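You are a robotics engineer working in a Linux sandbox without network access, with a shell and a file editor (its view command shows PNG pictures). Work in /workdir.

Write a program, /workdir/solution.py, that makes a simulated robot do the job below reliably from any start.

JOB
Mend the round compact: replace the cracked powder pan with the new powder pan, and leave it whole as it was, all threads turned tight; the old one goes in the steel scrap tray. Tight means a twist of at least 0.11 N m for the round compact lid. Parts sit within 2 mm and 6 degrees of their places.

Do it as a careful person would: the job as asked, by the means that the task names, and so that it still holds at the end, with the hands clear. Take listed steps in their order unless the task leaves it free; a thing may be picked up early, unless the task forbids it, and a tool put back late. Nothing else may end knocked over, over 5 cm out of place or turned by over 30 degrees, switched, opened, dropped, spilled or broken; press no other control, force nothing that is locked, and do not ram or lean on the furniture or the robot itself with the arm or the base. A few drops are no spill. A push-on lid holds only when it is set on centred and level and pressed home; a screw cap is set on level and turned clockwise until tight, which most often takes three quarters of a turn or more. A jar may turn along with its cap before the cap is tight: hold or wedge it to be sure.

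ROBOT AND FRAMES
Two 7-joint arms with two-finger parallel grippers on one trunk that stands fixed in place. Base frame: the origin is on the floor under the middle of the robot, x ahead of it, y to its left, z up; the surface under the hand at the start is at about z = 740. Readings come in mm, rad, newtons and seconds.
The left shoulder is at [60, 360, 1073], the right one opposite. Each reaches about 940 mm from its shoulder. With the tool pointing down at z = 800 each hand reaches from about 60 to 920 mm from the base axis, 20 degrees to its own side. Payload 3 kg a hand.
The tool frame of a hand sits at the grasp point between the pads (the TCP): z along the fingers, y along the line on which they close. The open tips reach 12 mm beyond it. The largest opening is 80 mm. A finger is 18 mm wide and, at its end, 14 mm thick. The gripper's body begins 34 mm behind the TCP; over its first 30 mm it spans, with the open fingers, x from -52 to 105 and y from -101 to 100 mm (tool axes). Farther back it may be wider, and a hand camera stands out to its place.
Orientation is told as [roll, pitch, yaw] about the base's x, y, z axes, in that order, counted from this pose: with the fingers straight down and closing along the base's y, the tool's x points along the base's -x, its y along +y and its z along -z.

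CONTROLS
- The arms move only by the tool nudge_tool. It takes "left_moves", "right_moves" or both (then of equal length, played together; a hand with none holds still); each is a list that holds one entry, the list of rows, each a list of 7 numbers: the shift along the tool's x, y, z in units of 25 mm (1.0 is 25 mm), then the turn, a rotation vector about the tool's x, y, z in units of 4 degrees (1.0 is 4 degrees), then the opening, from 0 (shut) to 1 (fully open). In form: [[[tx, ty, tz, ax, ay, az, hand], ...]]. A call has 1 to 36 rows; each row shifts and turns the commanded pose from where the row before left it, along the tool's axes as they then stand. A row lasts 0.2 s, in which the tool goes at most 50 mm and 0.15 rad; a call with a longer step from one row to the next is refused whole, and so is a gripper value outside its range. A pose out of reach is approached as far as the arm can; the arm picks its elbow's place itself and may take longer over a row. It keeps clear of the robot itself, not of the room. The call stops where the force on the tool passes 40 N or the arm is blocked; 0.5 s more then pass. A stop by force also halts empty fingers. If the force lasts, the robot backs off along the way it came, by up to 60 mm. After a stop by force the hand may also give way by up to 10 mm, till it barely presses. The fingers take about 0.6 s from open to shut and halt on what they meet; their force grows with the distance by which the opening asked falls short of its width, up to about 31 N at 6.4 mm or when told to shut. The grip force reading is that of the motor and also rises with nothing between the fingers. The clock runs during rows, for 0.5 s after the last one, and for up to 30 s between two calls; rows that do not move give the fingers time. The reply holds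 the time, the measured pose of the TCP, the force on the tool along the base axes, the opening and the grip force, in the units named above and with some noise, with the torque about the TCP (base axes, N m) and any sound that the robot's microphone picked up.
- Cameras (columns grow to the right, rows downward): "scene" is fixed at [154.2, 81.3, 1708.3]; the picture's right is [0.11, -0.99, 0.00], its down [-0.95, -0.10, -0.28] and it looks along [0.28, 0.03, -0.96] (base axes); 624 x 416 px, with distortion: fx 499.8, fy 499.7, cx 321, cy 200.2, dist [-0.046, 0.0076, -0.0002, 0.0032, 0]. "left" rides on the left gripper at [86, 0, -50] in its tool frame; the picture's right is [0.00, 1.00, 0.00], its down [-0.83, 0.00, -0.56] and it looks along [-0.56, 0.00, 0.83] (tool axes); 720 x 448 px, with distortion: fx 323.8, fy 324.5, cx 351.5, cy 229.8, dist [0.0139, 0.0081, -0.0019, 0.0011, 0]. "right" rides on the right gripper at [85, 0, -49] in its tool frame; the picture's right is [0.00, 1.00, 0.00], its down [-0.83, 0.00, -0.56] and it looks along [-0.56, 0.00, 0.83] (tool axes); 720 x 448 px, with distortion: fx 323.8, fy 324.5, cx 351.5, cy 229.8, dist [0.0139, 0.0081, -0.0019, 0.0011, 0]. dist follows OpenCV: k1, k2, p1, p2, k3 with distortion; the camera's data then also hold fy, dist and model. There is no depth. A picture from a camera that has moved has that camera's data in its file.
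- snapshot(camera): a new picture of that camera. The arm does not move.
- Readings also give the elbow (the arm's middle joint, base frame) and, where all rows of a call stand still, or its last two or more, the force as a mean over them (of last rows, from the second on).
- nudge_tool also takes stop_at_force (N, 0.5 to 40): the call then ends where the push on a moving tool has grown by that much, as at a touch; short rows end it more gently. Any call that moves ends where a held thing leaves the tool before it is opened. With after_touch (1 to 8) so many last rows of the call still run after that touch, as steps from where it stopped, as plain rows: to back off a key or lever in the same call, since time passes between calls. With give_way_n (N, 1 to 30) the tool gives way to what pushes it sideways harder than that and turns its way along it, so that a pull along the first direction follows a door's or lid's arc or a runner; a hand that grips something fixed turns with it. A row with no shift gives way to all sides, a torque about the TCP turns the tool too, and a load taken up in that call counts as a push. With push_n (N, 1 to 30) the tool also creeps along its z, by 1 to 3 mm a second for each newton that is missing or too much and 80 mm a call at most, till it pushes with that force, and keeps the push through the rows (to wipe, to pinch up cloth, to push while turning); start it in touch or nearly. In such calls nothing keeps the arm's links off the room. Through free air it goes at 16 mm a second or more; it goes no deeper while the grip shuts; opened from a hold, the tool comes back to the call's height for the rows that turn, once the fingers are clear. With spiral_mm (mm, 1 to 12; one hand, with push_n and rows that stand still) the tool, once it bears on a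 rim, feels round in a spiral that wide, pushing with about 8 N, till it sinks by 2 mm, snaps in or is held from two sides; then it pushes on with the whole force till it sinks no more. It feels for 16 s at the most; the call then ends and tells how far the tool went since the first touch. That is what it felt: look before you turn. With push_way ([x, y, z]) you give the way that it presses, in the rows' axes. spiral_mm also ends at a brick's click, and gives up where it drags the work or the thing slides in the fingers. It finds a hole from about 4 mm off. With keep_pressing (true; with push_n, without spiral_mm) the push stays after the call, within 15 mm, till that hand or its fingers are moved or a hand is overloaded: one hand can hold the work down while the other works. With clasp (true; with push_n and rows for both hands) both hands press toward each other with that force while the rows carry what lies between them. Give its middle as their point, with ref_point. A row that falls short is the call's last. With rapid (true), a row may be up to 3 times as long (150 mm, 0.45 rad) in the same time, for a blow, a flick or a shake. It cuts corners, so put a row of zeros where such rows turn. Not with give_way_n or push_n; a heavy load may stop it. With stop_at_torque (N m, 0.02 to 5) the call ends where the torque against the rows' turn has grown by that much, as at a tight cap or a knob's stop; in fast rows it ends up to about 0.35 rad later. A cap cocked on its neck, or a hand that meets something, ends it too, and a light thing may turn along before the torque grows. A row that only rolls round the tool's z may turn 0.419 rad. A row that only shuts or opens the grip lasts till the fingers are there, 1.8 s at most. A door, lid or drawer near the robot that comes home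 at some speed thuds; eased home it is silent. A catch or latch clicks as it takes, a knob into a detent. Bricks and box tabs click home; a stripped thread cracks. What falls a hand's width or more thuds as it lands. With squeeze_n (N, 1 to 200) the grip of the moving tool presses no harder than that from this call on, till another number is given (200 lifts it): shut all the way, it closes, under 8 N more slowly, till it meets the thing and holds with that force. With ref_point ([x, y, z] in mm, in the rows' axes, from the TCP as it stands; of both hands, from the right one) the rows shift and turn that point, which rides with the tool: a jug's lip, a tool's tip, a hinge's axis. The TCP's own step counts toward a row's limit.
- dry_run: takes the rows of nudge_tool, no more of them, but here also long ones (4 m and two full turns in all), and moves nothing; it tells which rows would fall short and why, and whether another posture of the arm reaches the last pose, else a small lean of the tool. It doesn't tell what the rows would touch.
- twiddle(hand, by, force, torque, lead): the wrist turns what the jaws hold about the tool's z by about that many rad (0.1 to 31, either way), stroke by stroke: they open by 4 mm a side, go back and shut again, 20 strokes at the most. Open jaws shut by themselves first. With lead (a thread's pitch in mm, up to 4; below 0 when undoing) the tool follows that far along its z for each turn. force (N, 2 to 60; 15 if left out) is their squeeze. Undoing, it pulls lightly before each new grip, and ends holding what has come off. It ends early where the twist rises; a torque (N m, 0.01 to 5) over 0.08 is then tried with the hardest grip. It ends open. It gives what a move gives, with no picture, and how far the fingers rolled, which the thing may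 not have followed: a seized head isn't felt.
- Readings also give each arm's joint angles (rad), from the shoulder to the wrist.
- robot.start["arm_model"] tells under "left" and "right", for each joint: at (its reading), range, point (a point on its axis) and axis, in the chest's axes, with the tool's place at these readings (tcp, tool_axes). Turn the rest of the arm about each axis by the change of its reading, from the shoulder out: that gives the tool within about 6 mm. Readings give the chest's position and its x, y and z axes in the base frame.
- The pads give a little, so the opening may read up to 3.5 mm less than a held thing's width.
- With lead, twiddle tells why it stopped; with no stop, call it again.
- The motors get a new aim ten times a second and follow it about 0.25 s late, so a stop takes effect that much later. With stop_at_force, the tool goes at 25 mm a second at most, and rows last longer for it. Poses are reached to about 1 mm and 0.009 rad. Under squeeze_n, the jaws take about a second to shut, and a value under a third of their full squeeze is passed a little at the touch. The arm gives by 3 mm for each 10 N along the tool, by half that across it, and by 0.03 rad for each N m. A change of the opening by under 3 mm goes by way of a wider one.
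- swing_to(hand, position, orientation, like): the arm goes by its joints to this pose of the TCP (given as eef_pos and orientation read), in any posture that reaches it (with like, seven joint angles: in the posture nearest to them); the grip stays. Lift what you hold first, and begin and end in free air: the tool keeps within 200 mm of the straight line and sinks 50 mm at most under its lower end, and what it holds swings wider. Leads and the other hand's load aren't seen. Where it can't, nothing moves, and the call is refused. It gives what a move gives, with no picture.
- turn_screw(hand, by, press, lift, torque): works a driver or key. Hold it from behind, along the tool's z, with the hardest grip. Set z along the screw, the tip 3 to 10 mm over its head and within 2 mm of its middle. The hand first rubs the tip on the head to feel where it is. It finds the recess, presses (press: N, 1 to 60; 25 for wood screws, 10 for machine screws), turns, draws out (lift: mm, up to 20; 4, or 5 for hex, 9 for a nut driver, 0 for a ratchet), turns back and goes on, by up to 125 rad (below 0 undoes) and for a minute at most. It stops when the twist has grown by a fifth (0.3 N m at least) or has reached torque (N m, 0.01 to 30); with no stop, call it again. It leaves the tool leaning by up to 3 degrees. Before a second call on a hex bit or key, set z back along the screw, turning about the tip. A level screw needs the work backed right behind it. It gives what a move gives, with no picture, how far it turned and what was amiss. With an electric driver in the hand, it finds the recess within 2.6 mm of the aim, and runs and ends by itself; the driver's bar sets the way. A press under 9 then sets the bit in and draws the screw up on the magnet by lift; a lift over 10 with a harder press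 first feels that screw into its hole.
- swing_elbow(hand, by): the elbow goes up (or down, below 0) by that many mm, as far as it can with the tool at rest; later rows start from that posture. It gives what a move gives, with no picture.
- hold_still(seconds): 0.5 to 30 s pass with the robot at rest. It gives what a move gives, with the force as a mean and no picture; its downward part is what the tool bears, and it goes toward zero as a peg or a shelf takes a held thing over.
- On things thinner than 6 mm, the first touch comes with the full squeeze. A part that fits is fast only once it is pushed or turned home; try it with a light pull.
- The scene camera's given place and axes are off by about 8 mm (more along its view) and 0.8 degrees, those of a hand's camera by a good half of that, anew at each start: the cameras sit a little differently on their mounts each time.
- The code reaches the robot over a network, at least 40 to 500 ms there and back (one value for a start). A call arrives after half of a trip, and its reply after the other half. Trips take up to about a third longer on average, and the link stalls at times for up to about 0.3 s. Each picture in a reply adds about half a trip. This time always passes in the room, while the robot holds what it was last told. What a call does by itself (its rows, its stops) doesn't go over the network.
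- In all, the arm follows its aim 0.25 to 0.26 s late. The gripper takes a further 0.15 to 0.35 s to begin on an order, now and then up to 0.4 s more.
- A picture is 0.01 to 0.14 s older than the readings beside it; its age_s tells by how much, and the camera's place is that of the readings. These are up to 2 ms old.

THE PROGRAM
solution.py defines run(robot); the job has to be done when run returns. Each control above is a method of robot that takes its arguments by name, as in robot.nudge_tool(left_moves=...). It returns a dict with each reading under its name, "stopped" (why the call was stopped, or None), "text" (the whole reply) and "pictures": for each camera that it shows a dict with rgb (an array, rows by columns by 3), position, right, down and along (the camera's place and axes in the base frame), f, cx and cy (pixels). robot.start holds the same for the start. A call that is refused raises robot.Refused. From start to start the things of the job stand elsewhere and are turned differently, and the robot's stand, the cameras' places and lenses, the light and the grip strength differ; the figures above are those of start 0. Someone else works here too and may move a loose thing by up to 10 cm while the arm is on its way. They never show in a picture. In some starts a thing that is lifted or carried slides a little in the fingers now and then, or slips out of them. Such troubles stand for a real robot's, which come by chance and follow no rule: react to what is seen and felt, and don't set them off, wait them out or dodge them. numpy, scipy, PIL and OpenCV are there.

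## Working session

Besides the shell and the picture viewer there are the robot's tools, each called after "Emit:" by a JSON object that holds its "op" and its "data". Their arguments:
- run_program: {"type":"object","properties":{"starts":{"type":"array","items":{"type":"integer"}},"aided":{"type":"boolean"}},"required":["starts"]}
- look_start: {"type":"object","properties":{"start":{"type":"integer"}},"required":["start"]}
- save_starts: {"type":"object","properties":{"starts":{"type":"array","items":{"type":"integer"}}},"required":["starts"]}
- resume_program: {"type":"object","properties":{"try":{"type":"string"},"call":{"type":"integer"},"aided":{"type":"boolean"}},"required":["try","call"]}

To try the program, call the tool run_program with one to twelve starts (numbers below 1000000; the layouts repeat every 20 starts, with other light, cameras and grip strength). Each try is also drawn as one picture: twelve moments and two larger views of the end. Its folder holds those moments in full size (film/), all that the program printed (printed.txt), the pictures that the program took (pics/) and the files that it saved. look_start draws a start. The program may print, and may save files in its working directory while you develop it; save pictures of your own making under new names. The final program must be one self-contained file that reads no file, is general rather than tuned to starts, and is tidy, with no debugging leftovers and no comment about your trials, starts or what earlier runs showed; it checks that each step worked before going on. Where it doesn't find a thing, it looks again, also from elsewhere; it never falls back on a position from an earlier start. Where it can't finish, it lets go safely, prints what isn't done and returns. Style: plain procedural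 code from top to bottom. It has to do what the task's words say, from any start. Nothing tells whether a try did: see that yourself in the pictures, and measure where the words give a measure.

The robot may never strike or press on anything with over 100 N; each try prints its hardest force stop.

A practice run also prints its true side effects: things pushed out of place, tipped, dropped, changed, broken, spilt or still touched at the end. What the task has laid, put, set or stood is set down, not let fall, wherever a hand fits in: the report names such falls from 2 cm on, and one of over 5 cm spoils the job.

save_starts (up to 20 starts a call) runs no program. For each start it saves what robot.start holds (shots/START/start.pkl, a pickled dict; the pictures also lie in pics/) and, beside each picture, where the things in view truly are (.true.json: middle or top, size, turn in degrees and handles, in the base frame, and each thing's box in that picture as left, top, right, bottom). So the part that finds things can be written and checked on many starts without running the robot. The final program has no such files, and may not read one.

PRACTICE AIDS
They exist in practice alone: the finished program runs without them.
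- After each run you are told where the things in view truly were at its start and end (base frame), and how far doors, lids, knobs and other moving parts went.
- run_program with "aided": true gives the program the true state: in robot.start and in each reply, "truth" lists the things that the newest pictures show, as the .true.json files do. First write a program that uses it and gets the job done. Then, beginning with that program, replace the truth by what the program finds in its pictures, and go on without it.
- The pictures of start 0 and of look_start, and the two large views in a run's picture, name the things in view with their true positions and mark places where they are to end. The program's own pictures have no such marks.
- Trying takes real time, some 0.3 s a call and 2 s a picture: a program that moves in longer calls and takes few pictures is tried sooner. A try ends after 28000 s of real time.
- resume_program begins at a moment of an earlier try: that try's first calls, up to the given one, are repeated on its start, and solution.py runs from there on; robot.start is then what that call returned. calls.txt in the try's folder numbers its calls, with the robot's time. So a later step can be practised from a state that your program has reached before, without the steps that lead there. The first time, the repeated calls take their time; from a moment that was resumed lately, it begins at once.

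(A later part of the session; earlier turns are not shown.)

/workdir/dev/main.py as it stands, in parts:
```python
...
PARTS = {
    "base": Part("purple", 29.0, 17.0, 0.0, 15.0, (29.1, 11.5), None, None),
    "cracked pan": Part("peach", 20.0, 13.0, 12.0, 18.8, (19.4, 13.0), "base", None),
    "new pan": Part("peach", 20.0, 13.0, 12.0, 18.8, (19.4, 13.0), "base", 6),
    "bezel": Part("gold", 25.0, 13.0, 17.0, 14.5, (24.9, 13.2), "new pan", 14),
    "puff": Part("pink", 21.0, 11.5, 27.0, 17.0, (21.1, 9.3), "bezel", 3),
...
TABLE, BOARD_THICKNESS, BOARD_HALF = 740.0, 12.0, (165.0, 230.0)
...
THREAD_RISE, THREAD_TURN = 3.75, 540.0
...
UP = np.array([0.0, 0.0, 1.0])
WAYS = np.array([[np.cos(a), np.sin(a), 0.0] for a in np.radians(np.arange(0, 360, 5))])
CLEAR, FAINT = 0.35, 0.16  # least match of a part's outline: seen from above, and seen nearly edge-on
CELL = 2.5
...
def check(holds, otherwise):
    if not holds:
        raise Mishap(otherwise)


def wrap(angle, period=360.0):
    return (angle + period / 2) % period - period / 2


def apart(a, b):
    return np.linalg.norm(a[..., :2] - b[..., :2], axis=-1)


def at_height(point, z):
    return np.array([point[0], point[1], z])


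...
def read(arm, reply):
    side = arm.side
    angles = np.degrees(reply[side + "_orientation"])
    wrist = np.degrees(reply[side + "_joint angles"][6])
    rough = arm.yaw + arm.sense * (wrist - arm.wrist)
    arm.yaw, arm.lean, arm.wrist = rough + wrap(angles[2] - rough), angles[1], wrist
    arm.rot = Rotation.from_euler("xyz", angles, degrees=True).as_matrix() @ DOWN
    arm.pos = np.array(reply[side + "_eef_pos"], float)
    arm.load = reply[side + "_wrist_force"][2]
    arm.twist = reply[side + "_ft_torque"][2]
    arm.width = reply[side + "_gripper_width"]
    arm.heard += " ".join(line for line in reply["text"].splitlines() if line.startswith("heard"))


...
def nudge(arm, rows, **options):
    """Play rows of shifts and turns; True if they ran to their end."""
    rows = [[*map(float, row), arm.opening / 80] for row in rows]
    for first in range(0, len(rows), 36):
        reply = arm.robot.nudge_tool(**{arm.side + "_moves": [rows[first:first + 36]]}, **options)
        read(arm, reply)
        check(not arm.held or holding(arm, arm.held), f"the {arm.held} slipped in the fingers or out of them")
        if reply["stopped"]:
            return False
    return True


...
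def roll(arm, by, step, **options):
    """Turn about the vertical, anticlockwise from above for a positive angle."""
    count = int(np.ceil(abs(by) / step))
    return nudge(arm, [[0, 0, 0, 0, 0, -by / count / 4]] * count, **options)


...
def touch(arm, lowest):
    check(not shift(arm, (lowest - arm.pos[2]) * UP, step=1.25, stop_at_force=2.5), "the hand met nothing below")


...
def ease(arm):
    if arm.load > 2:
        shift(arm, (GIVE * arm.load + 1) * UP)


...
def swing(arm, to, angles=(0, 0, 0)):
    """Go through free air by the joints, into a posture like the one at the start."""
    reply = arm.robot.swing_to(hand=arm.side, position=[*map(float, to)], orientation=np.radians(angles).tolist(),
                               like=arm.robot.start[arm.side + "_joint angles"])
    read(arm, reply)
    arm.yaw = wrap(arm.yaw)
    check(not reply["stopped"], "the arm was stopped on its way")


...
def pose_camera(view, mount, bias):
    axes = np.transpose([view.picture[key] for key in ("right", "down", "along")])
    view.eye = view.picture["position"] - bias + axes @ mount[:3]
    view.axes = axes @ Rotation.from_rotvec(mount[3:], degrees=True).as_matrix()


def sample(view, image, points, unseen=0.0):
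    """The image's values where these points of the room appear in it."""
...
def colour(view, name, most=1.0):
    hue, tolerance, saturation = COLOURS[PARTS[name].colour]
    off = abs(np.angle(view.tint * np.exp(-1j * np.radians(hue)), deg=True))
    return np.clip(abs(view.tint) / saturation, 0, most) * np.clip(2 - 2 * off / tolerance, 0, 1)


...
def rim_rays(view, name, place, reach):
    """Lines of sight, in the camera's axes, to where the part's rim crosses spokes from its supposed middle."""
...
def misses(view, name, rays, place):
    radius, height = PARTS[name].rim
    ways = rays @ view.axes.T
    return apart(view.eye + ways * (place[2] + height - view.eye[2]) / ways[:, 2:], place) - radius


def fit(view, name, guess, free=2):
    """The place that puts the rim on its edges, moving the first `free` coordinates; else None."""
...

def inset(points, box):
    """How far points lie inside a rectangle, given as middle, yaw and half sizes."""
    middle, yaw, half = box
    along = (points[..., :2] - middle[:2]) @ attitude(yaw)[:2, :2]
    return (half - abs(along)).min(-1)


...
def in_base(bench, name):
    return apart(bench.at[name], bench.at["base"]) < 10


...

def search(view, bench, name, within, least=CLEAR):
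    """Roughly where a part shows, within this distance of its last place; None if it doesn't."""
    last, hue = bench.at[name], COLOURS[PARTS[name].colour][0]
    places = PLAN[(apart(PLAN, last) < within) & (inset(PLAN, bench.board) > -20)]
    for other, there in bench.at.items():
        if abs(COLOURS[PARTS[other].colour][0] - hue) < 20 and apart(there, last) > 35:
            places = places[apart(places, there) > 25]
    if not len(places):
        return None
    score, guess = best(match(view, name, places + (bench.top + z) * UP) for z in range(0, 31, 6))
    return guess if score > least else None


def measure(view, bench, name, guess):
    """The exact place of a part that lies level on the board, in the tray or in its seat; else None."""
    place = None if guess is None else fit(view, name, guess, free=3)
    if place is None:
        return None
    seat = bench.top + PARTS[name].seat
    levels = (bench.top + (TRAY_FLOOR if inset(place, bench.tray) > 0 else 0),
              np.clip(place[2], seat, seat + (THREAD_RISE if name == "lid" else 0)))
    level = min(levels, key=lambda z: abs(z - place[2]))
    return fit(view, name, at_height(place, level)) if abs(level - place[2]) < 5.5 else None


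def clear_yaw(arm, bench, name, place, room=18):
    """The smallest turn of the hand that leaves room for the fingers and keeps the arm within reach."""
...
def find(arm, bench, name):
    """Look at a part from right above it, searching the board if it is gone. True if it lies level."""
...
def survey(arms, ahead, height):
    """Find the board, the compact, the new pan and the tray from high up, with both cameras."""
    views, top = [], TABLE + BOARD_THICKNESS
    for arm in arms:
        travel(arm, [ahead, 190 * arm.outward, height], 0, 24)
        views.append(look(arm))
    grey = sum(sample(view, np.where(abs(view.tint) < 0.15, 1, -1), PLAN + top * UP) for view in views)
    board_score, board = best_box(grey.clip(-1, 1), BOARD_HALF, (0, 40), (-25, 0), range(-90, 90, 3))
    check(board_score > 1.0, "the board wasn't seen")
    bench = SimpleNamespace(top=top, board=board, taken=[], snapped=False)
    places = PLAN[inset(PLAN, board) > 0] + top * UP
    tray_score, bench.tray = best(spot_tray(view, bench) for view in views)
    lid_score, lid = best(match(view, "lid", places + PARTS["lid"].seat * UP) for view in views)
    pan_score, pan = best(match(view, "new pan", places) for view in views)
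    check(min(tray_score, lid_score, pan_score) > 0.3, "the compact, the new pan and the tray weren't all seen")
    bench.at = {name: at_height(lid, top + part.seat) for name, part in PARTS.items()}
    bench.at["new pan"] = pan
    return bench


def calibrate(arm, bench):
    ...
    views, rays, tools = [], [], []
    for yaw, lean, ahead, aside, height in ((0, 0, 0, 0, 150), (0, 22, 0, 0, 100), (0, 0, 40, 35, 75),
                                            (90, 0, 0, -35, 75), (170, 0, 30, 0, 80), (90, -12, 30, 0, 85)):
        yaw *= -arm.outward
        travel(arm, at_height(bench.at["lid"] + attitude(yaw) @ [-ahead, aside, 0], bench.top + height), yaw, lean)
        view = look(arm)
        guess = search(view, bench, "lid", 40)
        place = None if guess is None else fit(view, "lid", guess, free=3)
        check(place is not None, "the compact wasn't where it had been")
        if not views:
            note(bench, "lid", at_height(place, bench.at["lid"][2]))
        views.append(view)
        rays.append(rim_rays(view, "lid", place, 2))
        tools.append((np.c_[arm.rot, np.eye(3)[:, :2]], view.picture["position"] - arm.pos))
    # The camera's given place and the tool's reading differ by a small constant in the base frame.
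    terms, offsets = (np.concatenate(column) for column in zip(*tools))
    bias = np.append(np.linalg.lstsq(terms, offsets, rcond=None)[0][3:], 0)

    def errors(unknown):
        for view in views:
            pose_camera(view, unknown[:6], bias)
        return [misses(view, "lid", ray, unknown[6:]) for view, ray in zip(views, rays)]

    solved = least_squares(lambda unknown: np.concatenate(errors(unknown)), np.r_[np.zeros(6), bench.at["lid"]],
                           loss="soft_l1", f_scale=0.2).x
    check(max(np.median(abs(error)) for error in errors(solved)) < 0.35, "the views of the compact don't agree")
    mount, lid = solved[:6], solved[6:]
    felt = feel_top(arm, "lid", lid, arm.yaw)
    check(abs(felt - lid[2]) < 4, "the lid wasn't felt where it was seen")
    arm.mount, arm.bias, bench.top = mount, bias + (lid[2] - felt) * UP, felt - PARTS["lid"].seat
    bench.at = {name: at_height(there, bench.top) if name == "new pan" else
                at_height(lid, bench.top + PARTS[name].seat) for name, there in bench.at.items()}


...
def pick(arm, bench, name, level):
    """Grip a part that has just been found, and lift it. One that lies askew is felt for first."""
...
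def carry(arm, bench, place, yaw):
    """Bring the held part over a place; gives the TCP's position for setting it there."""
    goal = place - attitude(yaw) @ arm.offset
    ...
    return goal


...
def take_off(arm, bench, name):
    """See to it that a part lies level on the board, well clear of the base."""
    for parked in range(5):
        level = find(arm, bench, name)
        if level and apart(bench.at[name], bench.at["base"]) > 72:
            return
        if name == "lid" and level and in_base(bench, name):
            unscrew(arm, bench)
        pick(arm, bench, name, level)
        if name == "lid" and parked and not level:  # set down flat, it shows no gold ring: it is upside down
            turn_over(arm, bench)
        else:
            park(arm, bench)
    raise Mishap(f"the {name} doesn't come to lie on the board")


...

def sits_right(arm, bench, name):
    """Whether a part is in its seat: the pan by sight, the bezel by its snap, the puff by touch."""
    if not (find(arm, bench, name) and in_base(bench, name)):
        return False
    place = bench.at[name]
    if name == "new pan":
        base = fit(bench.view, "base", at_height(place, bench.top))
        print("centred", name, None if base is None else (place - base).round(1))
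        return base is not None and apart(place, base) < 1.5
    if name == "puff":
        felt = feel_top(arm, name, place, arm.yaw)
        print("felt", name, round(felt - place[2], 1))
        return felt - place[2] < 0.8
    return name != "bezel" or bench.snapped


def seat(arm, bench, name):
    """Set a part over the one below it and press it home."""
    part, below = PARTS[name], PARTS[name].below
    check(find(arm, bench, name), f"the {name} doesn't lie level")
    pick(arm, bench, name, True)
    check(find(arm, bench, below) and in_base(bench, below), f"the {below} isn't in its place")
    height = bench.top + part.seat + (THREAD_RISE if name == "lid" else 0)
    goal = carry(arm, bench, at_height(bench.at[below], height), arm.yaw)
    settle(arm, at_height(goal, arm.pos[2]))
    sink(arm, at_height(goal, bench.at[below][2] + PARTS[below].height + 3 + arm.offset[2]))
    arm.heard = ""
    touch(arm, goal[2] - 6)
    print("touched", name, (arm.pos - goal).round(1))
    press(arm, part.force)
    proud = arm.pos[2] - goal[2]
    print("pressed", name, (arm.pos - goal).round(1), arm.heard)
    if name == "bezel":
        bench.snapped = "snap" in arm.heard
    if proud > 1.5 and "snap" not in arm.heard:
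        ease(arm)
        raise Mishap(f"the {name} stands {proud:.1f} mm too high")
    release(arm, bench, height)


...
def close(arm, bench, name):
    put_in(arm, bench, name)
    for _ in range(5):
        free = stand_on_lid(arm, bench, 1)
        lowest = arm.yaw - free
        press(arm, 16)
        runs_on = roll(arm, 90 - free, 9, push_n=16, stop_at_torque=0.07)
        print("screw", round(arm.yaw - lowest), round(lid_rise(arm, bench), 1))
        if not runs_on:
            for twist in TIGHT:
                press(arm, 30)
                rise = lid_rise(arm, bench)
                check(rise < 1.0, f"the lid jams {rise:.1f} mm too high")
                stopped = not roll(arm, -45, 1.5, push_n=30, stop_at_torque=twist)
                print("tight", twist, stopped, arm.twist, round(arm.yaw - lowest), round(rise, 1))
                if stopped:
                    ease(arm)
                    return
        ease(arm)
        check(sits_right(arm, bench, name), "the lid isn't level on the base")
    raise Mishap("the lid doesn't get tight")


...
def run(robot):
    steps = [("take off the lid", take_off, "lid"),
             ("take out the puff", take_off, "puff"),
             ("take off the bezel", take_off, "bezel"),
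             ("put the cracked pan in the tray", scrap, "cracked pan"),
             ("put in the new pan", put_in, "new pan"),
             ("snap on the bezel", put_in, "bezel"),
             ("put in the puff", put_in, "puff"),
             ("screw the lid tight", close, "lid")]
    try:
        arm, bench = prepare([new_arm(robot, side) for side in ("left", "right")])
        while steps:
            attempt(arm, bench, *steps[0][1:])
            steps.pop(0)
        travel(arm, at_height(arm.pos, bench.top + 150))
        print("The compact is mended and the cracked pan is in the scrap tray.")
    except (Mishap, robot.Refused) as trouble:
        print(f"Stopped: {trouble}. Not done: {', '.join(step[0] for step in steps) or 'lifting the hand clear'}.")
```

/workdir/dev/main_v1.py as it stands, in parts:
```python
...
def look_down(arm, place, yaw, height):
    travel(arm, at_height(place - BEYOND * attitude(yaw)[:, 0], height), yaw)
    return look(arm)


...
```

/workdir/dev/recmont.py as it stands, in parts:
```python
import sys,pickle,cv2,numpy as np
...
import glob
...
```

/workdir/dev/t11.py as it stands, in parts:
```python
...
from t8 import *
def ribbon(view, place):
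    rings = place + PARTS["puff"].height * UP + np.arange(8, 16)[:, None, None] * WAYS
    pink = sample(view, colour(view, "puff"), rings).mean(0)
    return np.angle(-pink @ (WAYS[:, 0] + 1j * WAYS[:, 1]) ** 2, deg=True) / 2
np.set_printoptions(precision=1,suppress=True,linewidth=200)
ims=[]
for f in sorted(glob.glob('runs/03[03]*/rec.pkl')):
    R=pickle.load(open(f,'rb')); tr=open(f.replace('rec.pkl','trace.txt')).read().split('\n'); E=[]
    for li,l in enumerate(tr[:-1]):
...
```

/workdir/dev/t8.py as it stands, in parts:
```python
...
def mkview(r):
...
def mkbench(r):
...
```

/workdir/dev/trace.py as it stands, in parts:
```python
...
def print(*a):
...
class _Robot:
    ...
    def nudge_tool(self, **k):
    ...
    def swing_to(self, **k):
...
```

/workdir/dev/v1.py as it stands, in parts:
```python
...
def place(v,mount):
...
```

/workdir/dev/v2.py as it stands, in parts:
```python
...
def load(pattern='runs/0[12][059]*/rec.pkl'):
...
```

View /workdir/pics/v.png

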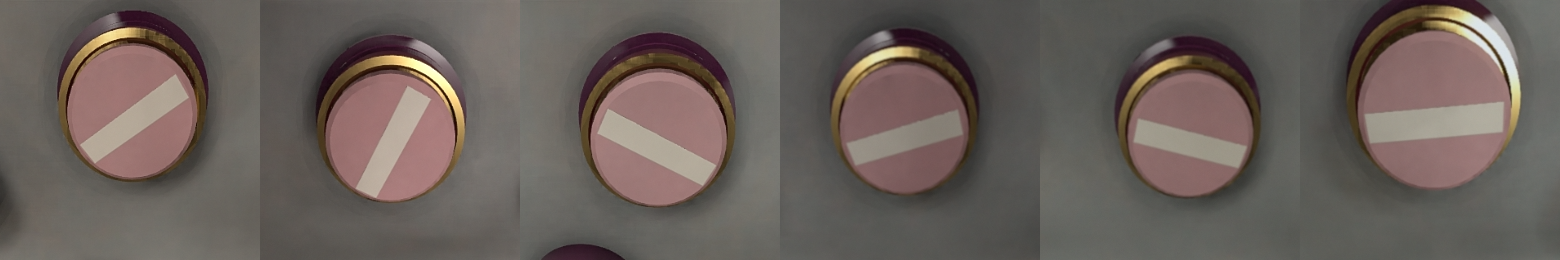

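```bash
cd /workdir; python3 - <<'EOF'
s=open('dev/main.py').read()
def rep(a,b,n=1):
    global s
    assert s.count(a)==n,(a,s.count(a))
    s=s.replace(a,b)
rep('''def inset(points, box):''','''def ribbon(view, place):
    """The direction of the pale ribbon across the puff at this place."""
    rings = place + PARTS["puff"].height * UP + np.arange(8, 16)[:, None, None] * WAYS
    pink = sample(view, colour(view, "puff"), rings).mean(0)
    return np.angle(-pink @ (WAYS[:, 0] + 1j * WAYS[:, 1]) ** 2, deg=True) / 2


def inset(points, box):''')
rep('''taken=[], snapped=False)''','''taken=[], snapped=False, ribbon=None)''')
rep('''        if level and apart(bench.at[name], bench.at["base"]) > 72:
            return
''','''        if name == "puff" and level and bench.ribbon is None:
            bench.ribbon = ribbon(bench.view, bench.at[name])
        if level and apart(bench.at[name], bench.at["base"]) > 72:
            return
''')
rep('''def sits_right(arm, bench, name):
    """Whether a part is in its seat: the pan by sight, the bezel by its snap, the puff by touch."""''','''def turn_back(bench):
    """The turn that lays the ribbon of the puff, which has just been found, as it lay at first."""
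    return wrap(bench.ribbon - ribbon(bench.view, bench.at["puff"]), 180)


def sits_right(arm, bench, name):
    """Whether a part is in its seat: the pan by sight, the bezel by its snap, the puff by ribbon and touch."""''')
rep('''        print("felt", name, round(felt - place[2], 1))
        return felt - place[2] < 0.8
''','''        print("felt", name, round(felt - place[2], 1), round(turn_back(bench), 1))
        return felt - place[2] < 0.8 and abs(turn_back(bench)) < 4
''')
rep('''    pick(arm, bench, name, True)
    check(find(arm, bench, below) and in_base(bench, below), f"the {below} isn't in its place")
    height = bench.top + part.seat + (THREAD_RISE if name == "lid" else 0)
    goal = carry(arm, bench, at_height(bench.at[below], height), arm.yaw)
''','''    pick(arm, bench, name, True)
    middle = -45 * arm.outward
    yaw = middle + wrap(arm.yaw + turn_back(bench) - middle, 180) if name == "puff" else None
    check(find(arm, bench, below) and in_base(bench, below), f"the {below} isn't in its place")
    height = bench.top + part.seat + (THREAD_RISE if name == "lid" else 0)
    goal = carry(arm, bench, at_height(bench.at[below], height), arm.yaw if yaw is None else yaw)
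''')
# thresholds
rep('''def search(view, bench, name, within, least=CLEAR):''','''def search(view, bench, name, within, least=FAINT):''')
rep('''CLEAR, FAINT = 0.35, 0.16  # least match of a part's outline: seen from above, and seen nearly edge-on''',
    '''CLEAR, FAINT = 0.35, 0.16  # least match of a part's outline: in plain view, and in glare or nearly edge-on''')
rep('''        check(place is not None, "the compact wasn't where it had been")
        if not views:''','''        if place is None:
            continue
        if not views:''')
rep('''    # The camera's given place and''','''    check(len(views) >= 5, "the compact wasn't where it had been")
    # The camera's given place and''')
rep('''for error in errors(solved)) < 0.35''','''for error in errors(solved)) < 0.6''')
open('dev/main.py','w').write(s)
EOF
cat > dev/t12.py <<'EOF'
import sys; sys.path.insert(0,'dev')
from t8 import *
np.set_printoptions(precision=2,suppress=True,linewidth=200)
def solve(S,lid0):
    terms, offsets = (np.concatenate(c) for c in zip(*[s[2] for s in S]))
    bias = np.append(np.linalg.lstsq(terms, offsets, rcond=None)[0][3:], 0)
    def errors(u):
        for s in S: pose_camera(s[0], u[:6], bias)
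        return [misses(s[0], "lid", s[1], u[6:]) for s in S]
    x=least_squares(lambda u: np.concatenate(errors(u)), np.r_[np.zeros(6), lid0], loss="soft_l1", f_scale=0.2).x
    return x,np.array([np.median(abs(e)) for e in errors(x)])
for f in sorted(glob.glob('runs/033*/rec.pkl')):
    R=[r for r in pickle.load(open(f,'rb')) if 'calibrate' in r['tag']]
    for RR in ([R] if len(R)==6 else [R[:6],R[6:]] if len(R)==12 else [R[-6:]]):
        S=[]
        for r in RR:
            v=mkview(r); tp=mkbench(r).at['lid']; p=fit(v,'lid',tp,3)
            S.append((v,rim_rays(v,'lid',p,2),(np.c_[r['rot'], np.eye(3)[:, :2]], v.picture["position"] - r['pos'])))
        x,e=solve(S,tp)
        print(f[5:17],e,'err',x[6:]-tp,'drop',np.array([apart(solve(S[:k]+S[k+1:],tp)[0][6:],tp) for k in range(6)]),[round(r['pic'].get('age_s',-1),2) for r in RR])
EOF
python3 dev/t12.py
```

```text
033_start100 [0.05 0.12 0.07 0.08 0.04 0.11] err [ 0.24 -0.18  2.84] drop [0.39 0.22 0.23 0.29 0.4  0.35] [0.04, 0.05, 0.05, 0.05, 0.05, 0.02]
033_start101 [0.03 0.08 0.04 0.11 0.11 0.03] err [ 0.33 -0.1   0.47] drop [0.37 0.28 0.31 0.39 0.47 0.35] [0.12, 0.14, 0.11, 0.12, 0.11, 0.12]
033_start102 [0.06 0.27 0.01 0.15 0.2  0.04] err [0.51 0.13 1.88] drop [0.58 0.08 0.63 0.63 0.89 0.52] [0.04, 0.04, 0.02, 0.02, 0.04, 0.03]
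033_start103 [0.03 0.03 0.04 0.08 0.05 0.05] err [0.1  0.23 0.96] drop [0.41 0.14 0.2  0.24 0.31 0.27] [0.01, 0.01, 0.02, 0.04, 0.02, 0.04]
033_start104 [0.05 0.21 0.13 0.18 0.06 0.77] err [ 0.2  -0.22 -1.31] drop [0.39 0.25 0.8  0.23 0.84 0.29] [0.09, 0.12, 0.09, 0.09, 0.09, 0.1]
033_start104 [0.07 0.13 0.05 0.07 0.05 0.04] err [ 0.39 -0.15  0.6 ] drop [0.42 0.4  0.37 0.4  0.57 0.46] [0.11, 0.11, 0.12, 0.12, 0.09, 0.1]
033_start105 [0.08 0.05 0.06 0.08 0.07 0.05] err [-0.6  -0.69 -0.46] drop [0.94 0.91 0.9  0.88 1.18 0.87] [0.09, 0.1, 0.11, 0.12, 0.1, 0.09]
033_start106 [0.05 0.11 0.04 0.09 0.08 0.09] err [-0.01  0.56 -0.06] drop [0.53 0.55 0.67 0.62 0.53 0.5 ] [0.12, 0.12, 0.12, 0.12, 0.1, 0.12]
033_start107 [0.04 0.06 0.06 0.06 0.04 0.05] err [-0.09 -0.25  0.24] drop [0.29 0.28 0.23 0.24 0.35 0.29] [0.04, 0.04, 0.05, 0.02, 0.05, 0.03]
033_start108 [0.03 0.09 0.04 0.1  0.1  0.1 ] err [ 0.45 -0.39  0.5 ] drop [0.61 0.56 0.6  0.55 0.82 0.58] [0.03, 0.04, 0.03, 0.03, 0.02, 0.04]
033_start109 [0.03 0.03 0.02 0.04 0.02 0.04] err [ 0.13 -0.28  1.03] drop [0.32 0.34 0.24 0.31 0.47 0.25] [0.05, 0.03, 0.05, 0.05, 0.04, 0.05]
033_start110 [0.03 0.05 0.07 0.07 0.17 0.11] err [ 0.31 -0.18  0.18] drop [0.36 0.41 0.46 0.37 0.27 0.4 ] [0.04, 0.03, 0.02, 0.04, 0.04, 0.03]
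033_start111 [0.06 0.04 0.06 0.09 0.07 0.05] err [ 0.29 -0.27 -0.23] drop [0.44 0.45 0.34 0.36 0.36 0.39] [0.03, 0.03, 0.04, 0.02, 0.02, 0.02]
```

```bash
cd /workdir; cat > dev/moves.py <<'EOF'
import sys; sys.path.insert(0,'dev')
from t8 import *
import json
B={}
for s in range(20):
    for f in glob.glob(f'shots/{s}/pics/*scene.true.json'):
        d=json.load(open(f)); d=d if isinstance(d,list) else d.get('things',d)
        B[s]=[x for x in d if x['name']=='repairs work board'][0]
for f in sorted(glob.glob(sys.argv[1])):
    R=pickle.load(open(f,'rb')); s=int(f.split('start')[1].split('/')[0]); b=B[s%20]; box=(np.array(b['centre']),b['yaw']+90,BOARD_HALF)
    if not R or 'tag' not in R[0]: continue
    for a,c in zip(R,R[1:]):
        for k,t in c['truth'].items():
            if k in a['truth'] and t['foot_top_z'][0]<757 and a['truth'][k]['foot_top_z'][0]<757 and 'release' not in c['tag']:
                p,q=np.array(a['truth'][k]['centre']),np.array(t['centre'])
                if apart(p,q)>12: print(f[5:17],k,c['n'],c['tag'][-28:],'by',round(apart(p,q)),'inset',round(inset(p,box)),'->',round(inset(q,box)),'z',t['foot_top_z'][0],'yaw',a['truth'][k]['yaw'],t['yaw'])
EOF
python3 dev/moves.py 'runs/02[6-9]*/rec.pkl'; python3 dev/moves.py 'runs/03[03]*/rec.pkl'; grep -B8 -A12 "closed to 0" runs/032_start21/trace.txt | grep "truth\|note"
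```

```text
029_start12/ round compact lid 114 take_off>find>look_down>look by 95 inset 151 -> 78 z 752.0 yaw -176.0 -178.0
030_start19/ powder puff 222 put_in>take_off>find>look by 70 inset 71 -> 43 z 752.0 yaw -141.0 -140.0
030_start4/r round compact lid 153 put_in>seat>find>look by 98 inset 148 -> 118 z 752.0 yaw 141.0 144.0
033_start103 gold bezel 166 put_in>take_off>find>look by 58 inset 65 -> 123 z 752.0 yaw -31.0 -26.0
033_start111 new powder pan 169 put_in>take_off>find>look by 67 inset 88 -> 59 z 752.0 yaw -140.0 -139.0
      truth new powder pan [448.0, -126.0, 758.0] tilt 0
      note new pan [ 447.7 -126.   752.2] err [-0.3  0.   0.2]
```

```bash
cd /workdir; python3 - <<'EOF'
s=open('dev/main.py').read()
def rep(a,b,n=1):
    global s
    assert s.count(a)==n,(a,s.count(a))
    s=s.replace(a,b)
import re
s=re.sub(r'\n *print\("(unscrew|centred|felt|touched|pressed|screw|tight)".*','',s)
rep('''        lowest = arm.yaw - free
''','')
rep('''                stopped = not roll(arm, -45, 1.5, push_n=30, stop_at_torque=twist)
                if stopped:
                    ease(arm)
                    return
''','''                if not roll(arm, -45, 1.5, push_n=30, stop_at_torque=twist):
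                    ease(arm)
                    return
''')
rep('''        runs_on = roll(arm, 90 - free, 9, push_n=16, stop_at_torque=0.07)
        if not runs_on:
''','''        if not roll(arm, 90 - free, 9, push_n=16, stop_at_torque=0.07):
''')
rep('''             ("screw the lid tight", close, "lid")]''','''             ("screw the lid tight", close, "lid"),
             ("see that the cracked pan is still in the tray", scrap, "cracked pan")]''')
open('dev/main.py','w').write(s)
EOF
sed -n '/^# -* handling/,$p' dev/main.py
```

```text
# ---------------------------------------------------------------- handling

def feel_top(arm, name, place, yaw, doubt=6):
    """Stand the fingertips on a part's top; gives the height of its foot."""
    over = PARTS[name].height + TIP
    arm.opening = 34 if name == "bezel" else 26
    travel(arm, at_height(place, max(arm.pos[2], place[2] + over + 12)), yaw)
    sink(arm, at_height(place, min(arm.pos[2], place[2] + over + doubt)))
    touch(arm, place[2] + over - doubt)
    return arm.pos[2] - over


def pick(arm, bench, name, level):
    """Grip a part that has just been found, and lift it. One that lies askew is felt for first."""
    part, place = PARTS[name], bench.at[name]
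    yaw = clear_yaw(arm, bench, name, place, 18 if level else 50)
    if not level:
        place = at_height(place, max(feel_top(arm, name, place, yaw, doubt=40) - 5, bench.top))
        fly(arm, arm.pos + 15 * UP)
    arm.opening = min(2 * part.radius + (16 if level else 26), 80)
    travel(arm, at_height(place, arm.pos[2]), yaw)
    settle(arm, at_height(place, arm.pos[2]))
    if level:
        sink(arm, place + part.grip * UP)
    else:
        shift(arm, place + part.grip * UP - arm.pos, step=1.25, stop_at_force=2.5)
    before, arm.opening = arm.pos, 0.0
    if name == "bezel" and level and in_base(bench, name):
        # Barely shut, the tips slide down to the base's neck and hold the base while the bezel is pulled.
        stay(arm, squeeze_n=3)
        stay(arm, 10, push_n=14)
        stay(arm, 2, squeeze_n=200)
        shift(arm, (GIVE * arm.load + 3) * UP, step=2.5)
        place, bench.snapped = place + 2 * UP, False
    else:
        stay(arm, squeeze_n=200)
    check(holding(arm, name), f"the fingers closed to {arm.width:.0f} mm, which isn't the {name}")
    arm.held = name
    arm.offset = arm.rot.T @ ((place if level else at_height(place, bench.top)) - arm.pos) * [1, 0, 1]
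    fly(arm, at_height(before, carrying_height(arm, bench)))


def carry(arm, bench, place, yaw):
    """Bring the held part over a place; gives the TCP's position for setting it there."""
    goal = place - attitude(yaw) @ arm.offset
    travel(arm, at_height(goal, carrying_height(arm, bench)), yaw)
    return goal


def release(arm, bench, height, spare=16):
    """Open, see that the part stayed between the pads, and rise."""
    name = arm.held
    bench.at[name] = place = at_height(arm.pos + arm.rot @ arm.offset, height)
    for _ in range(3):
        let_go(arm, 2 * PARTS[name].radius + spare)
        _, seen = match(look(arm), name, place + np.outer(np.arange(-10, 11), arm.rot[:, 1]))
        if apart(seen, place) < spare / 2 - 1:
            break
        arm.opening = 0.0
        stay(arm)
    else:
        let_go(arm, 80)
    fly(arm, at_height(arm.pos, bench.top + HOVER))


def set_down(arm, bench, place, spare=16):
    """Lower the held part until it rests, and let go. Where it rests too soon, nothing is parked again."""
    goal = carry(arm, bench, place, clear_yaw(arm, bench, arm.held, place))
    if shift(arm, goal + 9 * UP - arm.pos, step=3.0, stop_at_force=4):
        touch(arm, place[2] + TIP - 3)
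    if arm.pos[2] > goal[2] + 6:
        bench.taken.append(place)
    release(arm, bench, place[2], spare)


def park(arm, bench):
    """Set the held part down on a roomy place of the board near the base."""
    others = [there for name, there in bench.at.items() if name != arm.held]
    room = [apart(PLAN, there) - 30 for there in others + bench.taken]
    room += [-inset(PLAN, bench.tray), inset(PLAN, bench.board) + 10, REACH - apart(PLAN, arm.shoulder)]
    worth = np.minimum(np.min(room, axis=0), 72) - 0.12 * apart(PLAN, bench.at["base"])
    set_down(arm, bench, at_height(PLAN.reshape(-1, 3)[worth.argmax()], bench.top))


def recover(arm, bench):
    """Set down what is still held, open and rise."""
    for _ in range(3):
        name = arm.held
        try:
            if name and holding(arm, name):
                park(arm, bench)
            elif name:
                bench.at[name], arm.held = at_height(arm.pos, bench.top), None
            elif arm.opening == 0:
                let_go(arm, max(arm.width + 16, 26))
            return fly(arm, at_height(arm.pos, max(arm.pos[2], bench.top + HOVER)), lean=arm.lean)
        except (Mishap, arm.robot.Refused) as trouble:
            print(f"Mishap: {trouble}.")


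def turn_over(arm, bench):
    """Pass the held part to the other hand, which faces it with fingers crossed and parks it the other way up."""
    name, other, meeting = arm.held, arm.partner, np.array([500.0, 0.0, bench.top + 190])
    part = PARTS[name]
    fly(arm, at_height(arm.pos, meeting[2]))
    try:
        swing(arm, meeting, (-90 * arm.outward, 90 - 45 * arm.outward, 0))
        grip = arm.pos + arm.rot @ (arm.offset - [0, 0, part.height - part.grip])
        swing(other, grip + 110 * arm.rot[:, 2], (-90 * other.outward, 90 - 45 * other.outward, 0))
        sink(other, grip)
        other.opening = 0.0
        stay(other)
        if holding(other, name):
            other.held, other.offset = name, np.array([0, 0, part.grip])
    finally:
        holder, empty = (other, arm) if other.held else (arm, other)
        retire(empty)
        swing(holder, meeting)
        recover(holder, bench)
        retire(other)


# ---------------------------------------------------------------- the steps of the job

def stand_on_lid(arm, bench, end):
    """Put the fingertips on the lid with the wrist at one end of its span; gives the turn that is free."""
    fly(arm, at_height(bench.at["lid"], arm.pos[2]))
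    span = wrist_span(arm)
    feel_top(arm, "lid", bench.at["lid"], span[end])
    return span[1] - span[0]


def lid_rise(arm, bench):
    """With the fingertips on the lid: how far it stands over its closed height."""
    return arm.pos[2] - TIP - PARTS["lid"].height - bench.top - PARTS["lid"].seat


def unscrew(arm, bench):
    turned = 0.0
    for _ in range(5):
        free, begun = stand_on_lid(arm, bench, 0), arm.yaw
        if lid_rise(arm, bench) < 0.6:
            press(arm, 28)
            roll(arm, 36, 6, push_n=28)
        roll(arm, begun + free - arm.yaw, 14, push_n=16)
        turned += arm.yaw - begun
        rise = lid_rise(arm, bench)
        ease(arm)
        check(find(arm, bench, "lid") and in_base(bench, "lid"), "the lid isn't level on the base")
        if turned > THREAD_TURN + 40 and rise > THREAD_RISE - 0.8:
            return
    raise Mishap("the lid doesn't come up")


def take_off(arm, bench, name):
    """See to it that a part lies level on the board, well clear of the base."""
    for parked in range(5):
        level = find(arm, bench, name)
        if name == "puff" and level and bench.ribbon is None:
            bench.ribbon = ribbon(bench.view, bench.at[name])
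        if level and apart(bench.at[name], bench.at["base"]) > 72:
            return
        if name == "lid" and level and in_base(bench, name):
            unscrew(arm, bench)
        pick(arm, bench, name, level)
        if name == "lid" and parked and not level:  # set down flat, it shows no gold ring: it is upside down
            turn_over(arm, bench)
        else:
            park(arm, bench)
    raise Mishap(f"the {name} doesn't come to lie on the board")


def scrap(arm, bench, name):
    for _ in range(4):
        middle = find_tray(arm, bench)
        level = find(arm, bench, name)
        if level and inset(bench.at[name], bench.tray) > 22:
            return
        pick(arm, bench, name, level)
        set_down(arm, bench, middle, spare=10)
    raise Mishap(f"the {name} doesn't come to lie in the tray")


def turn_back(bench):
    """The turn that lays the ribbon of the puff, which has just been found, as it lay at first."""
    return wrap(bench.ribbon - ribbon(bench.view, bench.at["puff"]), 180)


def sits_right(arm, bench, name):
    """Whether a part is in its seat: the pan by sight, the bezel by its snap, the puff by ribbon and touch."""
    if not (find(arm, bench, name) and in_base(bench, name)):
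        return False
    place = bench.at[name]
    if name == "new pan":
        base = fit(bench.view, "base", at_height(place, bench.top))
        return base is not None and apart(place, base) < 1.5
    if name == "puff":
        felt = feel_top(arm, name, place, arm.yaw)
        return felt - place[2] < 0.8 and abs(turn_back(bench)) < 4
    return name != "bezel" or bench.snapped


def seat(arm, bench, name):
    """Set a part over the one below it and press it home."""
    part, below = PARTS[name], PARTS[name].below
    check(find(arm, bench, name), f"the {name} doesn't lie level")
    pick(arm, bench, name, True)
    middle = -45 * arm.outward
    yaw = middle + wrap(arm.yaw + turn_back(bench) - middle, 180) if name == "puff" else None
    check(find(arm, bench, below) and in_base(bench, below), f"the {below} isn't in its place")
    height = bench.top + part.seat + (THREAD_RISE if name == "lid" else 0)
    goal = carry(arm, bench, at_height(bench.at[below], height), arm.yaw if yaw is None else yaw)
    settle(arm, at_height(goal, arm.pos[2]))
    sink(arm, at_height(goal, bench.at[below][2] + PARTS[below].height + 3 + arm.offset[2]))
    arm.heard = ""
    touch(arm, goal[2] - 6)
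    press(arm, part.force)
    proud = arm.pos[2] - goal[2]
    if name == "bezel":
        bench.snapped = "snap" in arm.heard
    if proud > 1.5 and "snap" not in arm.heard:
        ease(arm)
        raise Mishap(f"the {name} stands {proud:.1f} mm too high")
    release(arm, bench, height)


def put_in(arm, bench, name):
    """Put a part in its seat; first the one below it, if that has been knocked out of place."""
    below = PARTS[name].below
    take_off(arm, bench, name)
    if below != "base" and not sits_right(arm, bench, below):
        put_in(arm, bench, below)
    seat(arm, bench, name)
    check(sits_right(arm, bench, name), f"the {name} doesn't sit right")


def close(arm, bench, name):
    put_in(arm, bench, name)
    for _ in range(5):
        free = stand_on_lid(arm, bench, 1)
        press(arm, 16)
        if not roll(arm, 90 - free, 9, push_n=16, stop_at_torque=0.07):
            for twist in TIGHT:
                press(arm, 30)
                rise = lid_rise(arm, bench)
                check(rise < 1.0, f"the lid jams {rise:.1f} mm too high")
                if not roll(arm, -45, 1.5, push_n=30, stop_at_torque=twist):
                    ease(arm)
                    return
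        ease(arm)
        check(sits_right(arm, bench, name), "the lid isn't level on the base")
    raise Mishap("the lid doesn't get tight")


def prepare(arms):
    """Look the place over, choose the nearer arm and calibrate its camera."""
    for ahead, height in ((480, 1070), (400, 1120), (560, 1120), (480, 1020)):
        try:
            bench = survey(arms, ahead, height)
            things = np.array([bench.at["base"], bench.at["new pan"], bench.tray[0]])
            arm, idle = sorted(arms, key=lambda one: apart(things, one.shoulder).max())
            fly(idle, idle.aside, 0)
            arm.partner = idle
            calibrate(arm, bench)
            return arm, bench
        except Mishap as trouble:
            print(f"Mishap: {trouble}.")
    raise Mishap("the things of the job weren't found")


def attempt(arm, bench, step, name):
    for left in range(5, -1, -1):
        try:
            return step(arm, bench, name)
        except (Mishap, arm.robot.Refused) as trouble:
            print(f"Mishap: {trouble}.")
            recover(arm, bench)
            check(left and not arm.held, trouble)


def run(robot):
    steps = [("take off the lid", take_off, "lid"),
             ("take out the puff", take_off, "puff"),
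             ("take off the bezel", take_off, "bezel"),
             ("put the cracked pan in the tray", scrap, "cracked pan"),
             ("put in the new pan", put_in, "new pan"),
             ("snap on the bezel", put_in, "bezel"),
             ("put in the puff", put_in, "puff"),
             ("screw the lid tight", close, "lid"),
             ("see that the cracked pan is still in the tray", scrap, "cracked pan")]
    try:
        arm, bench = prepare([new_arm(robot, side) for side in ("left", "right")])
        while steps:
            attempt(arm, bench, *steps[0][1:])
            steps.pop(0)
        travel(arm, at_height(arm.pos, bench.top + 150))
        print("The compact is mended and the cracked pan is in the scrap tray.")
    except (Mishap, robot.Refused) as trouble:
        print(f"Stopped: {trouble}. Not done: {', '.join(step[0] for step in steps) or 'lifting the hand clear'}.")
```

```bash
cd /workdir; awk '{ if ($1 ~ /^[0-9]+$/) n=$1; if (n>=234 && n<=247) print }' runs/033_start108/trace.txt | cut -c1-130; grep -h "close>roll" runs/033_start108/trace.txt | cut -c1-260; python3 dev/recmont.py 033_start108 '[38,39,40]' 3 0.7; grep -h "^pressed puff" runs/03[03]*/trace.txt | tr '\n' ' '
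```

```text
   234 put_in>seat>settle>shift 430.8 [647.1, -148.1, 809.7] 0 F [0.5, -0.6, -0.2] T 0.01 w 40.0 43.8
   235 put_in>seat>sink>shift 432.2 [648.1, -148.1, 801.3] 0 F [-0.2, -0.5, -0.1] T 0.0 w 40.0 43.3
   236 put_in>seat>sink>settle>shift 433.2 [648.2, -148.0, 801.5] 0 F [0.0, -0.3, 0.3] T 0.01 w 40.0 42.9
   237 put_in>seat>sink>settle>shift 434.3 [648.3, -147.8, 802.8] 0 F [-0.2, 0.3, -0.9] T -0.01 w 40.0 43.6
   238 put_in>seat>sink>settle>shift 435.3 [647.0, -147.9, 801.4] 0 F [-0.8, 0.0, -0.4] T -0.01 w 40.0 43.4
   239 put_in>seat>sink>settle>shift 436.4 [647.5, -148.9, 802.6] 0 F [1.0, 0.3, 0.9] T 0.01 w 40.0 44.0
   240 put_in>seat>sink>settle>shift 437.4 [647.1, -148.0, 802.4] 0 F [0.2, 0.1, 0.0] T -0.01 w 40.0 43.2
   241 put_in>seat>touch>shift 439.9 [648.1, -147.8, 795.3] 0 F [-0.5, -0.1, 0.1] T -0.02 w 40.0 43.9 stopped in row 8 (right hand
touched puff [ 0.5  0.4 -0.7]
   242 put_in>seat>press>stay 441.7 [648.2, -147.8, 795.2] 0 F [0.0, -0.8, 1.8] T -0.02 w 40.0 43.3
pressed puff [ 0.6  0.4 -0.8] 
   243 put_in>seat>release>let_go>stay 443.2 [648.3, -147.8, 795.2] 0 F [0.3, 0.4, 2.1] T 0.03 w 40.7 11.4
   244 put_in>seat>release>let_go>stay 444.9 [648.2, -148.0, 794.2] 0 F [0.2, -0.1, 1.2] T -0.01 w 41.4 0.1
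   245 put_in>seat>release>let_go>stay 446.1 [647.9, -146.9, 794.5] 0 F [0.0, -0.2, -0.5] T -0.01 w 45.7 0.1
   246 put_in>seat>release>let_go>stay 447.5 [647.9, -147.0, 794.5] 0 F [0.0, 0.3, 0.0] T -0.03 w 57.6 0.1
      truth round compact base [648.0, -151.0, 760.0] tilt 0
      truth new powder pan [648.0, -152.0, 770.0] tilt 0
      truth powder puff [647.0, -146.0, 786.0] tilt 9
      truth gold bezel [648.0, -151.0, 776.0] tilt 0
   247 put_in>seat>release>look picture 39
   361 close>roll 639.3 [650.1, -152.4, 810.4] 6 F [-1.3, -2.1, 16.8] T 0.02 w 26.4 0.2
   373 close>roll 670.2 [651.6, -150.7, 809.1] 4 F [-2.3, 1.7, 16.2] T -0.02 w 26.5 0.4
   385 close>roll 698.8 [654.0, -152.5, 808.4] 107 F [-0.4, -1.6, 3.0] T 0.0 w 26.4 0.0 stopped in row 14 (right hand): the torque grew by the amount asked; the commanded pose is now the measured on
   387 close>roll 705.7 [656.7, -150.5, 808.3] 89 F [-0.8, -0.9, 5.6] T 0.07 w 26.4 0.2 stopped in row 14 (right hand): the torque grew by the amount asked; the commanded pose is now the measured on
pressed puff [ 0.4  0.4 -0.7]  pressed puff [ 0.4  0.1 -0.1]  pressed puff [ 0.8 -1.4 -0.1]  pressed puff [ 0.7 -0.3 -0.2]  pressed puff [ 0.5 -0.6  0.1]  pressed puff [ 0.5 -0.4 -0.3]  pressed puff [-0.1 -0.3 -0.1]  pressed puff [ 0.6 -0.5  0.1]  pressed puff [ 0.2  0.1 -0.3]  pressed puff [-0.5  0.3 -0.3]  pressed puff [ 0.1  0.2 -0.1]  pressed puff [ 0.1 -0.8  0.2]  pressed puff [ 0.6 -0.  -0.2]  pressed puff [ 0.1  0.1 -0.4]  pressed puff [ 0.3 -0.2 -0.6]  pressed puff [-0.3 -0.2  0.2]  pressed puff [ 0.6  0.4 -0.8]  pressed puff [ 0.1 -0.8 -0.2]  pressed puff [-0.5 -0.7  0.1]  pressed puff [-0.3  0.3  0.1]  pressed puff [ 0.  -0.6 -0.2]  
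```

View /workdir/pics/v.png

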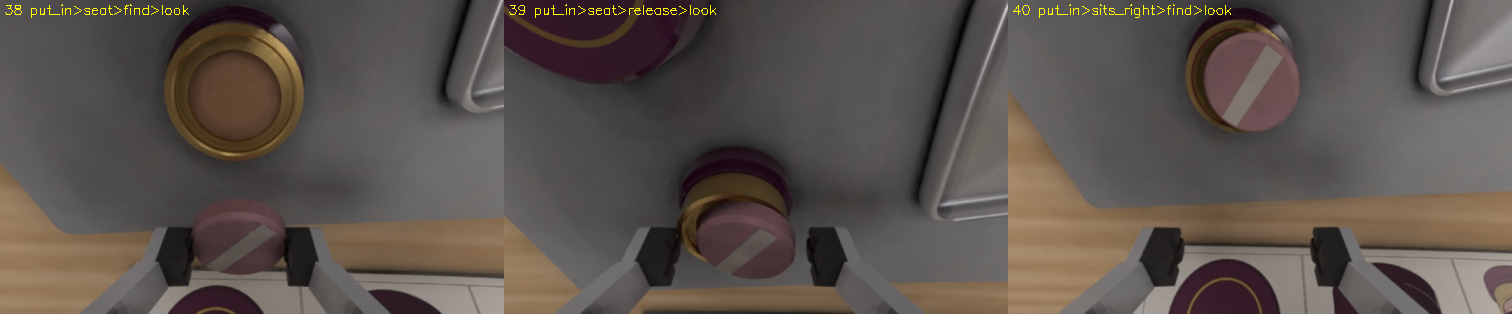

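```bash
cd /workdir; python3 - <<'EOF'
import pickle
d=pickle.load(open('shots/0/start.pkl','rb')); print('stopped' in d, d.get('stopped'))
s=open('dev/main.py').read()
def rep(a,b,n=1):
    global s
    assert s.count(a)==n,(a,s.count(a))
    s=s.replace(a,b)
rep('''    if arm.load > 2:
''','''    if arm.load > 1:
''')
rep('''    arm.twist = reply[side + "_ft_torque"][2]
''','''    arm.stop = reply["stopped"] or ""
''')
rep('''        if reply["stopped"]:
            return False''','''        if arm.stop:
            return False''')
rep('''    check(not reply["stopped"], "the arm was stopped on its way")''','''    check(not arm.stop, "the arm was stopped on its way")''')
rep('''    reply = arm.robot.swing_to(hand=arm.side, position=[*map(float, to)], orientation=np.radians(angles).tolist(),
                               like=arm.robot.start[arm.side + "_joint angles"])
    read(arm, reply)
''','''    read(arm, arm.robot.swing_to(hand=arm.side, position=to.tolist(), orientation=np.radians(angles).tolist(),
                                 like=arm.robot.start[arm.side + "_joint angles"]))
''')
rep('''        reply = arm.robot.nudge_tool(**{arm.side + "_moves": [rows[first:first + 36]]}, **options)
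        read(arm, reply)
''','''        read(arm, arm.robot.nudge_tool(**{arm.side + "_moves": [rows[first:first + 36]]}, **options))
''')
rep('''                if not roll(arm, -45, 1.5, push_n=30, stop_at_torque=twist):
''','''                roll(arm, -45, 1.5, push_n=30, stop_at_torque=twist)
                if "torque" in arm.stop:
''')
rep('''    middle = -45 * arm.outward
    yaw = middle + wrap(arm.yaw + turn_back(bench) - middle, 180) if name == "puff" else None
''','''    yaw = clear_yaw(arm, bench, below, bench.at[below])
    if name == "puff":
        yaw = wrap(arm.yaw + turn_back(bench) + 45 * arm.outward, 180) - 45 * arm.outward
''')
rep('''height), arm.yaw if yaw is None else yaw)''','''height), yaw)''')
open('dev/main.py','w').write(s)
EOF
grep -n "twist" dev/main.py; cat dev/main.py dev/trace.py > solution.py; python3 -c "import solution"
```

```text
True None
32:TIGHT = (0.21, 0.15)  # N m: the twist aimed at and the least accepted, both over the 0.11 that is asked
751:            for twist in TIGHT:
755:                roll(arm, -45, 1.5, push_n=30, stop_at_torque=twist)
```

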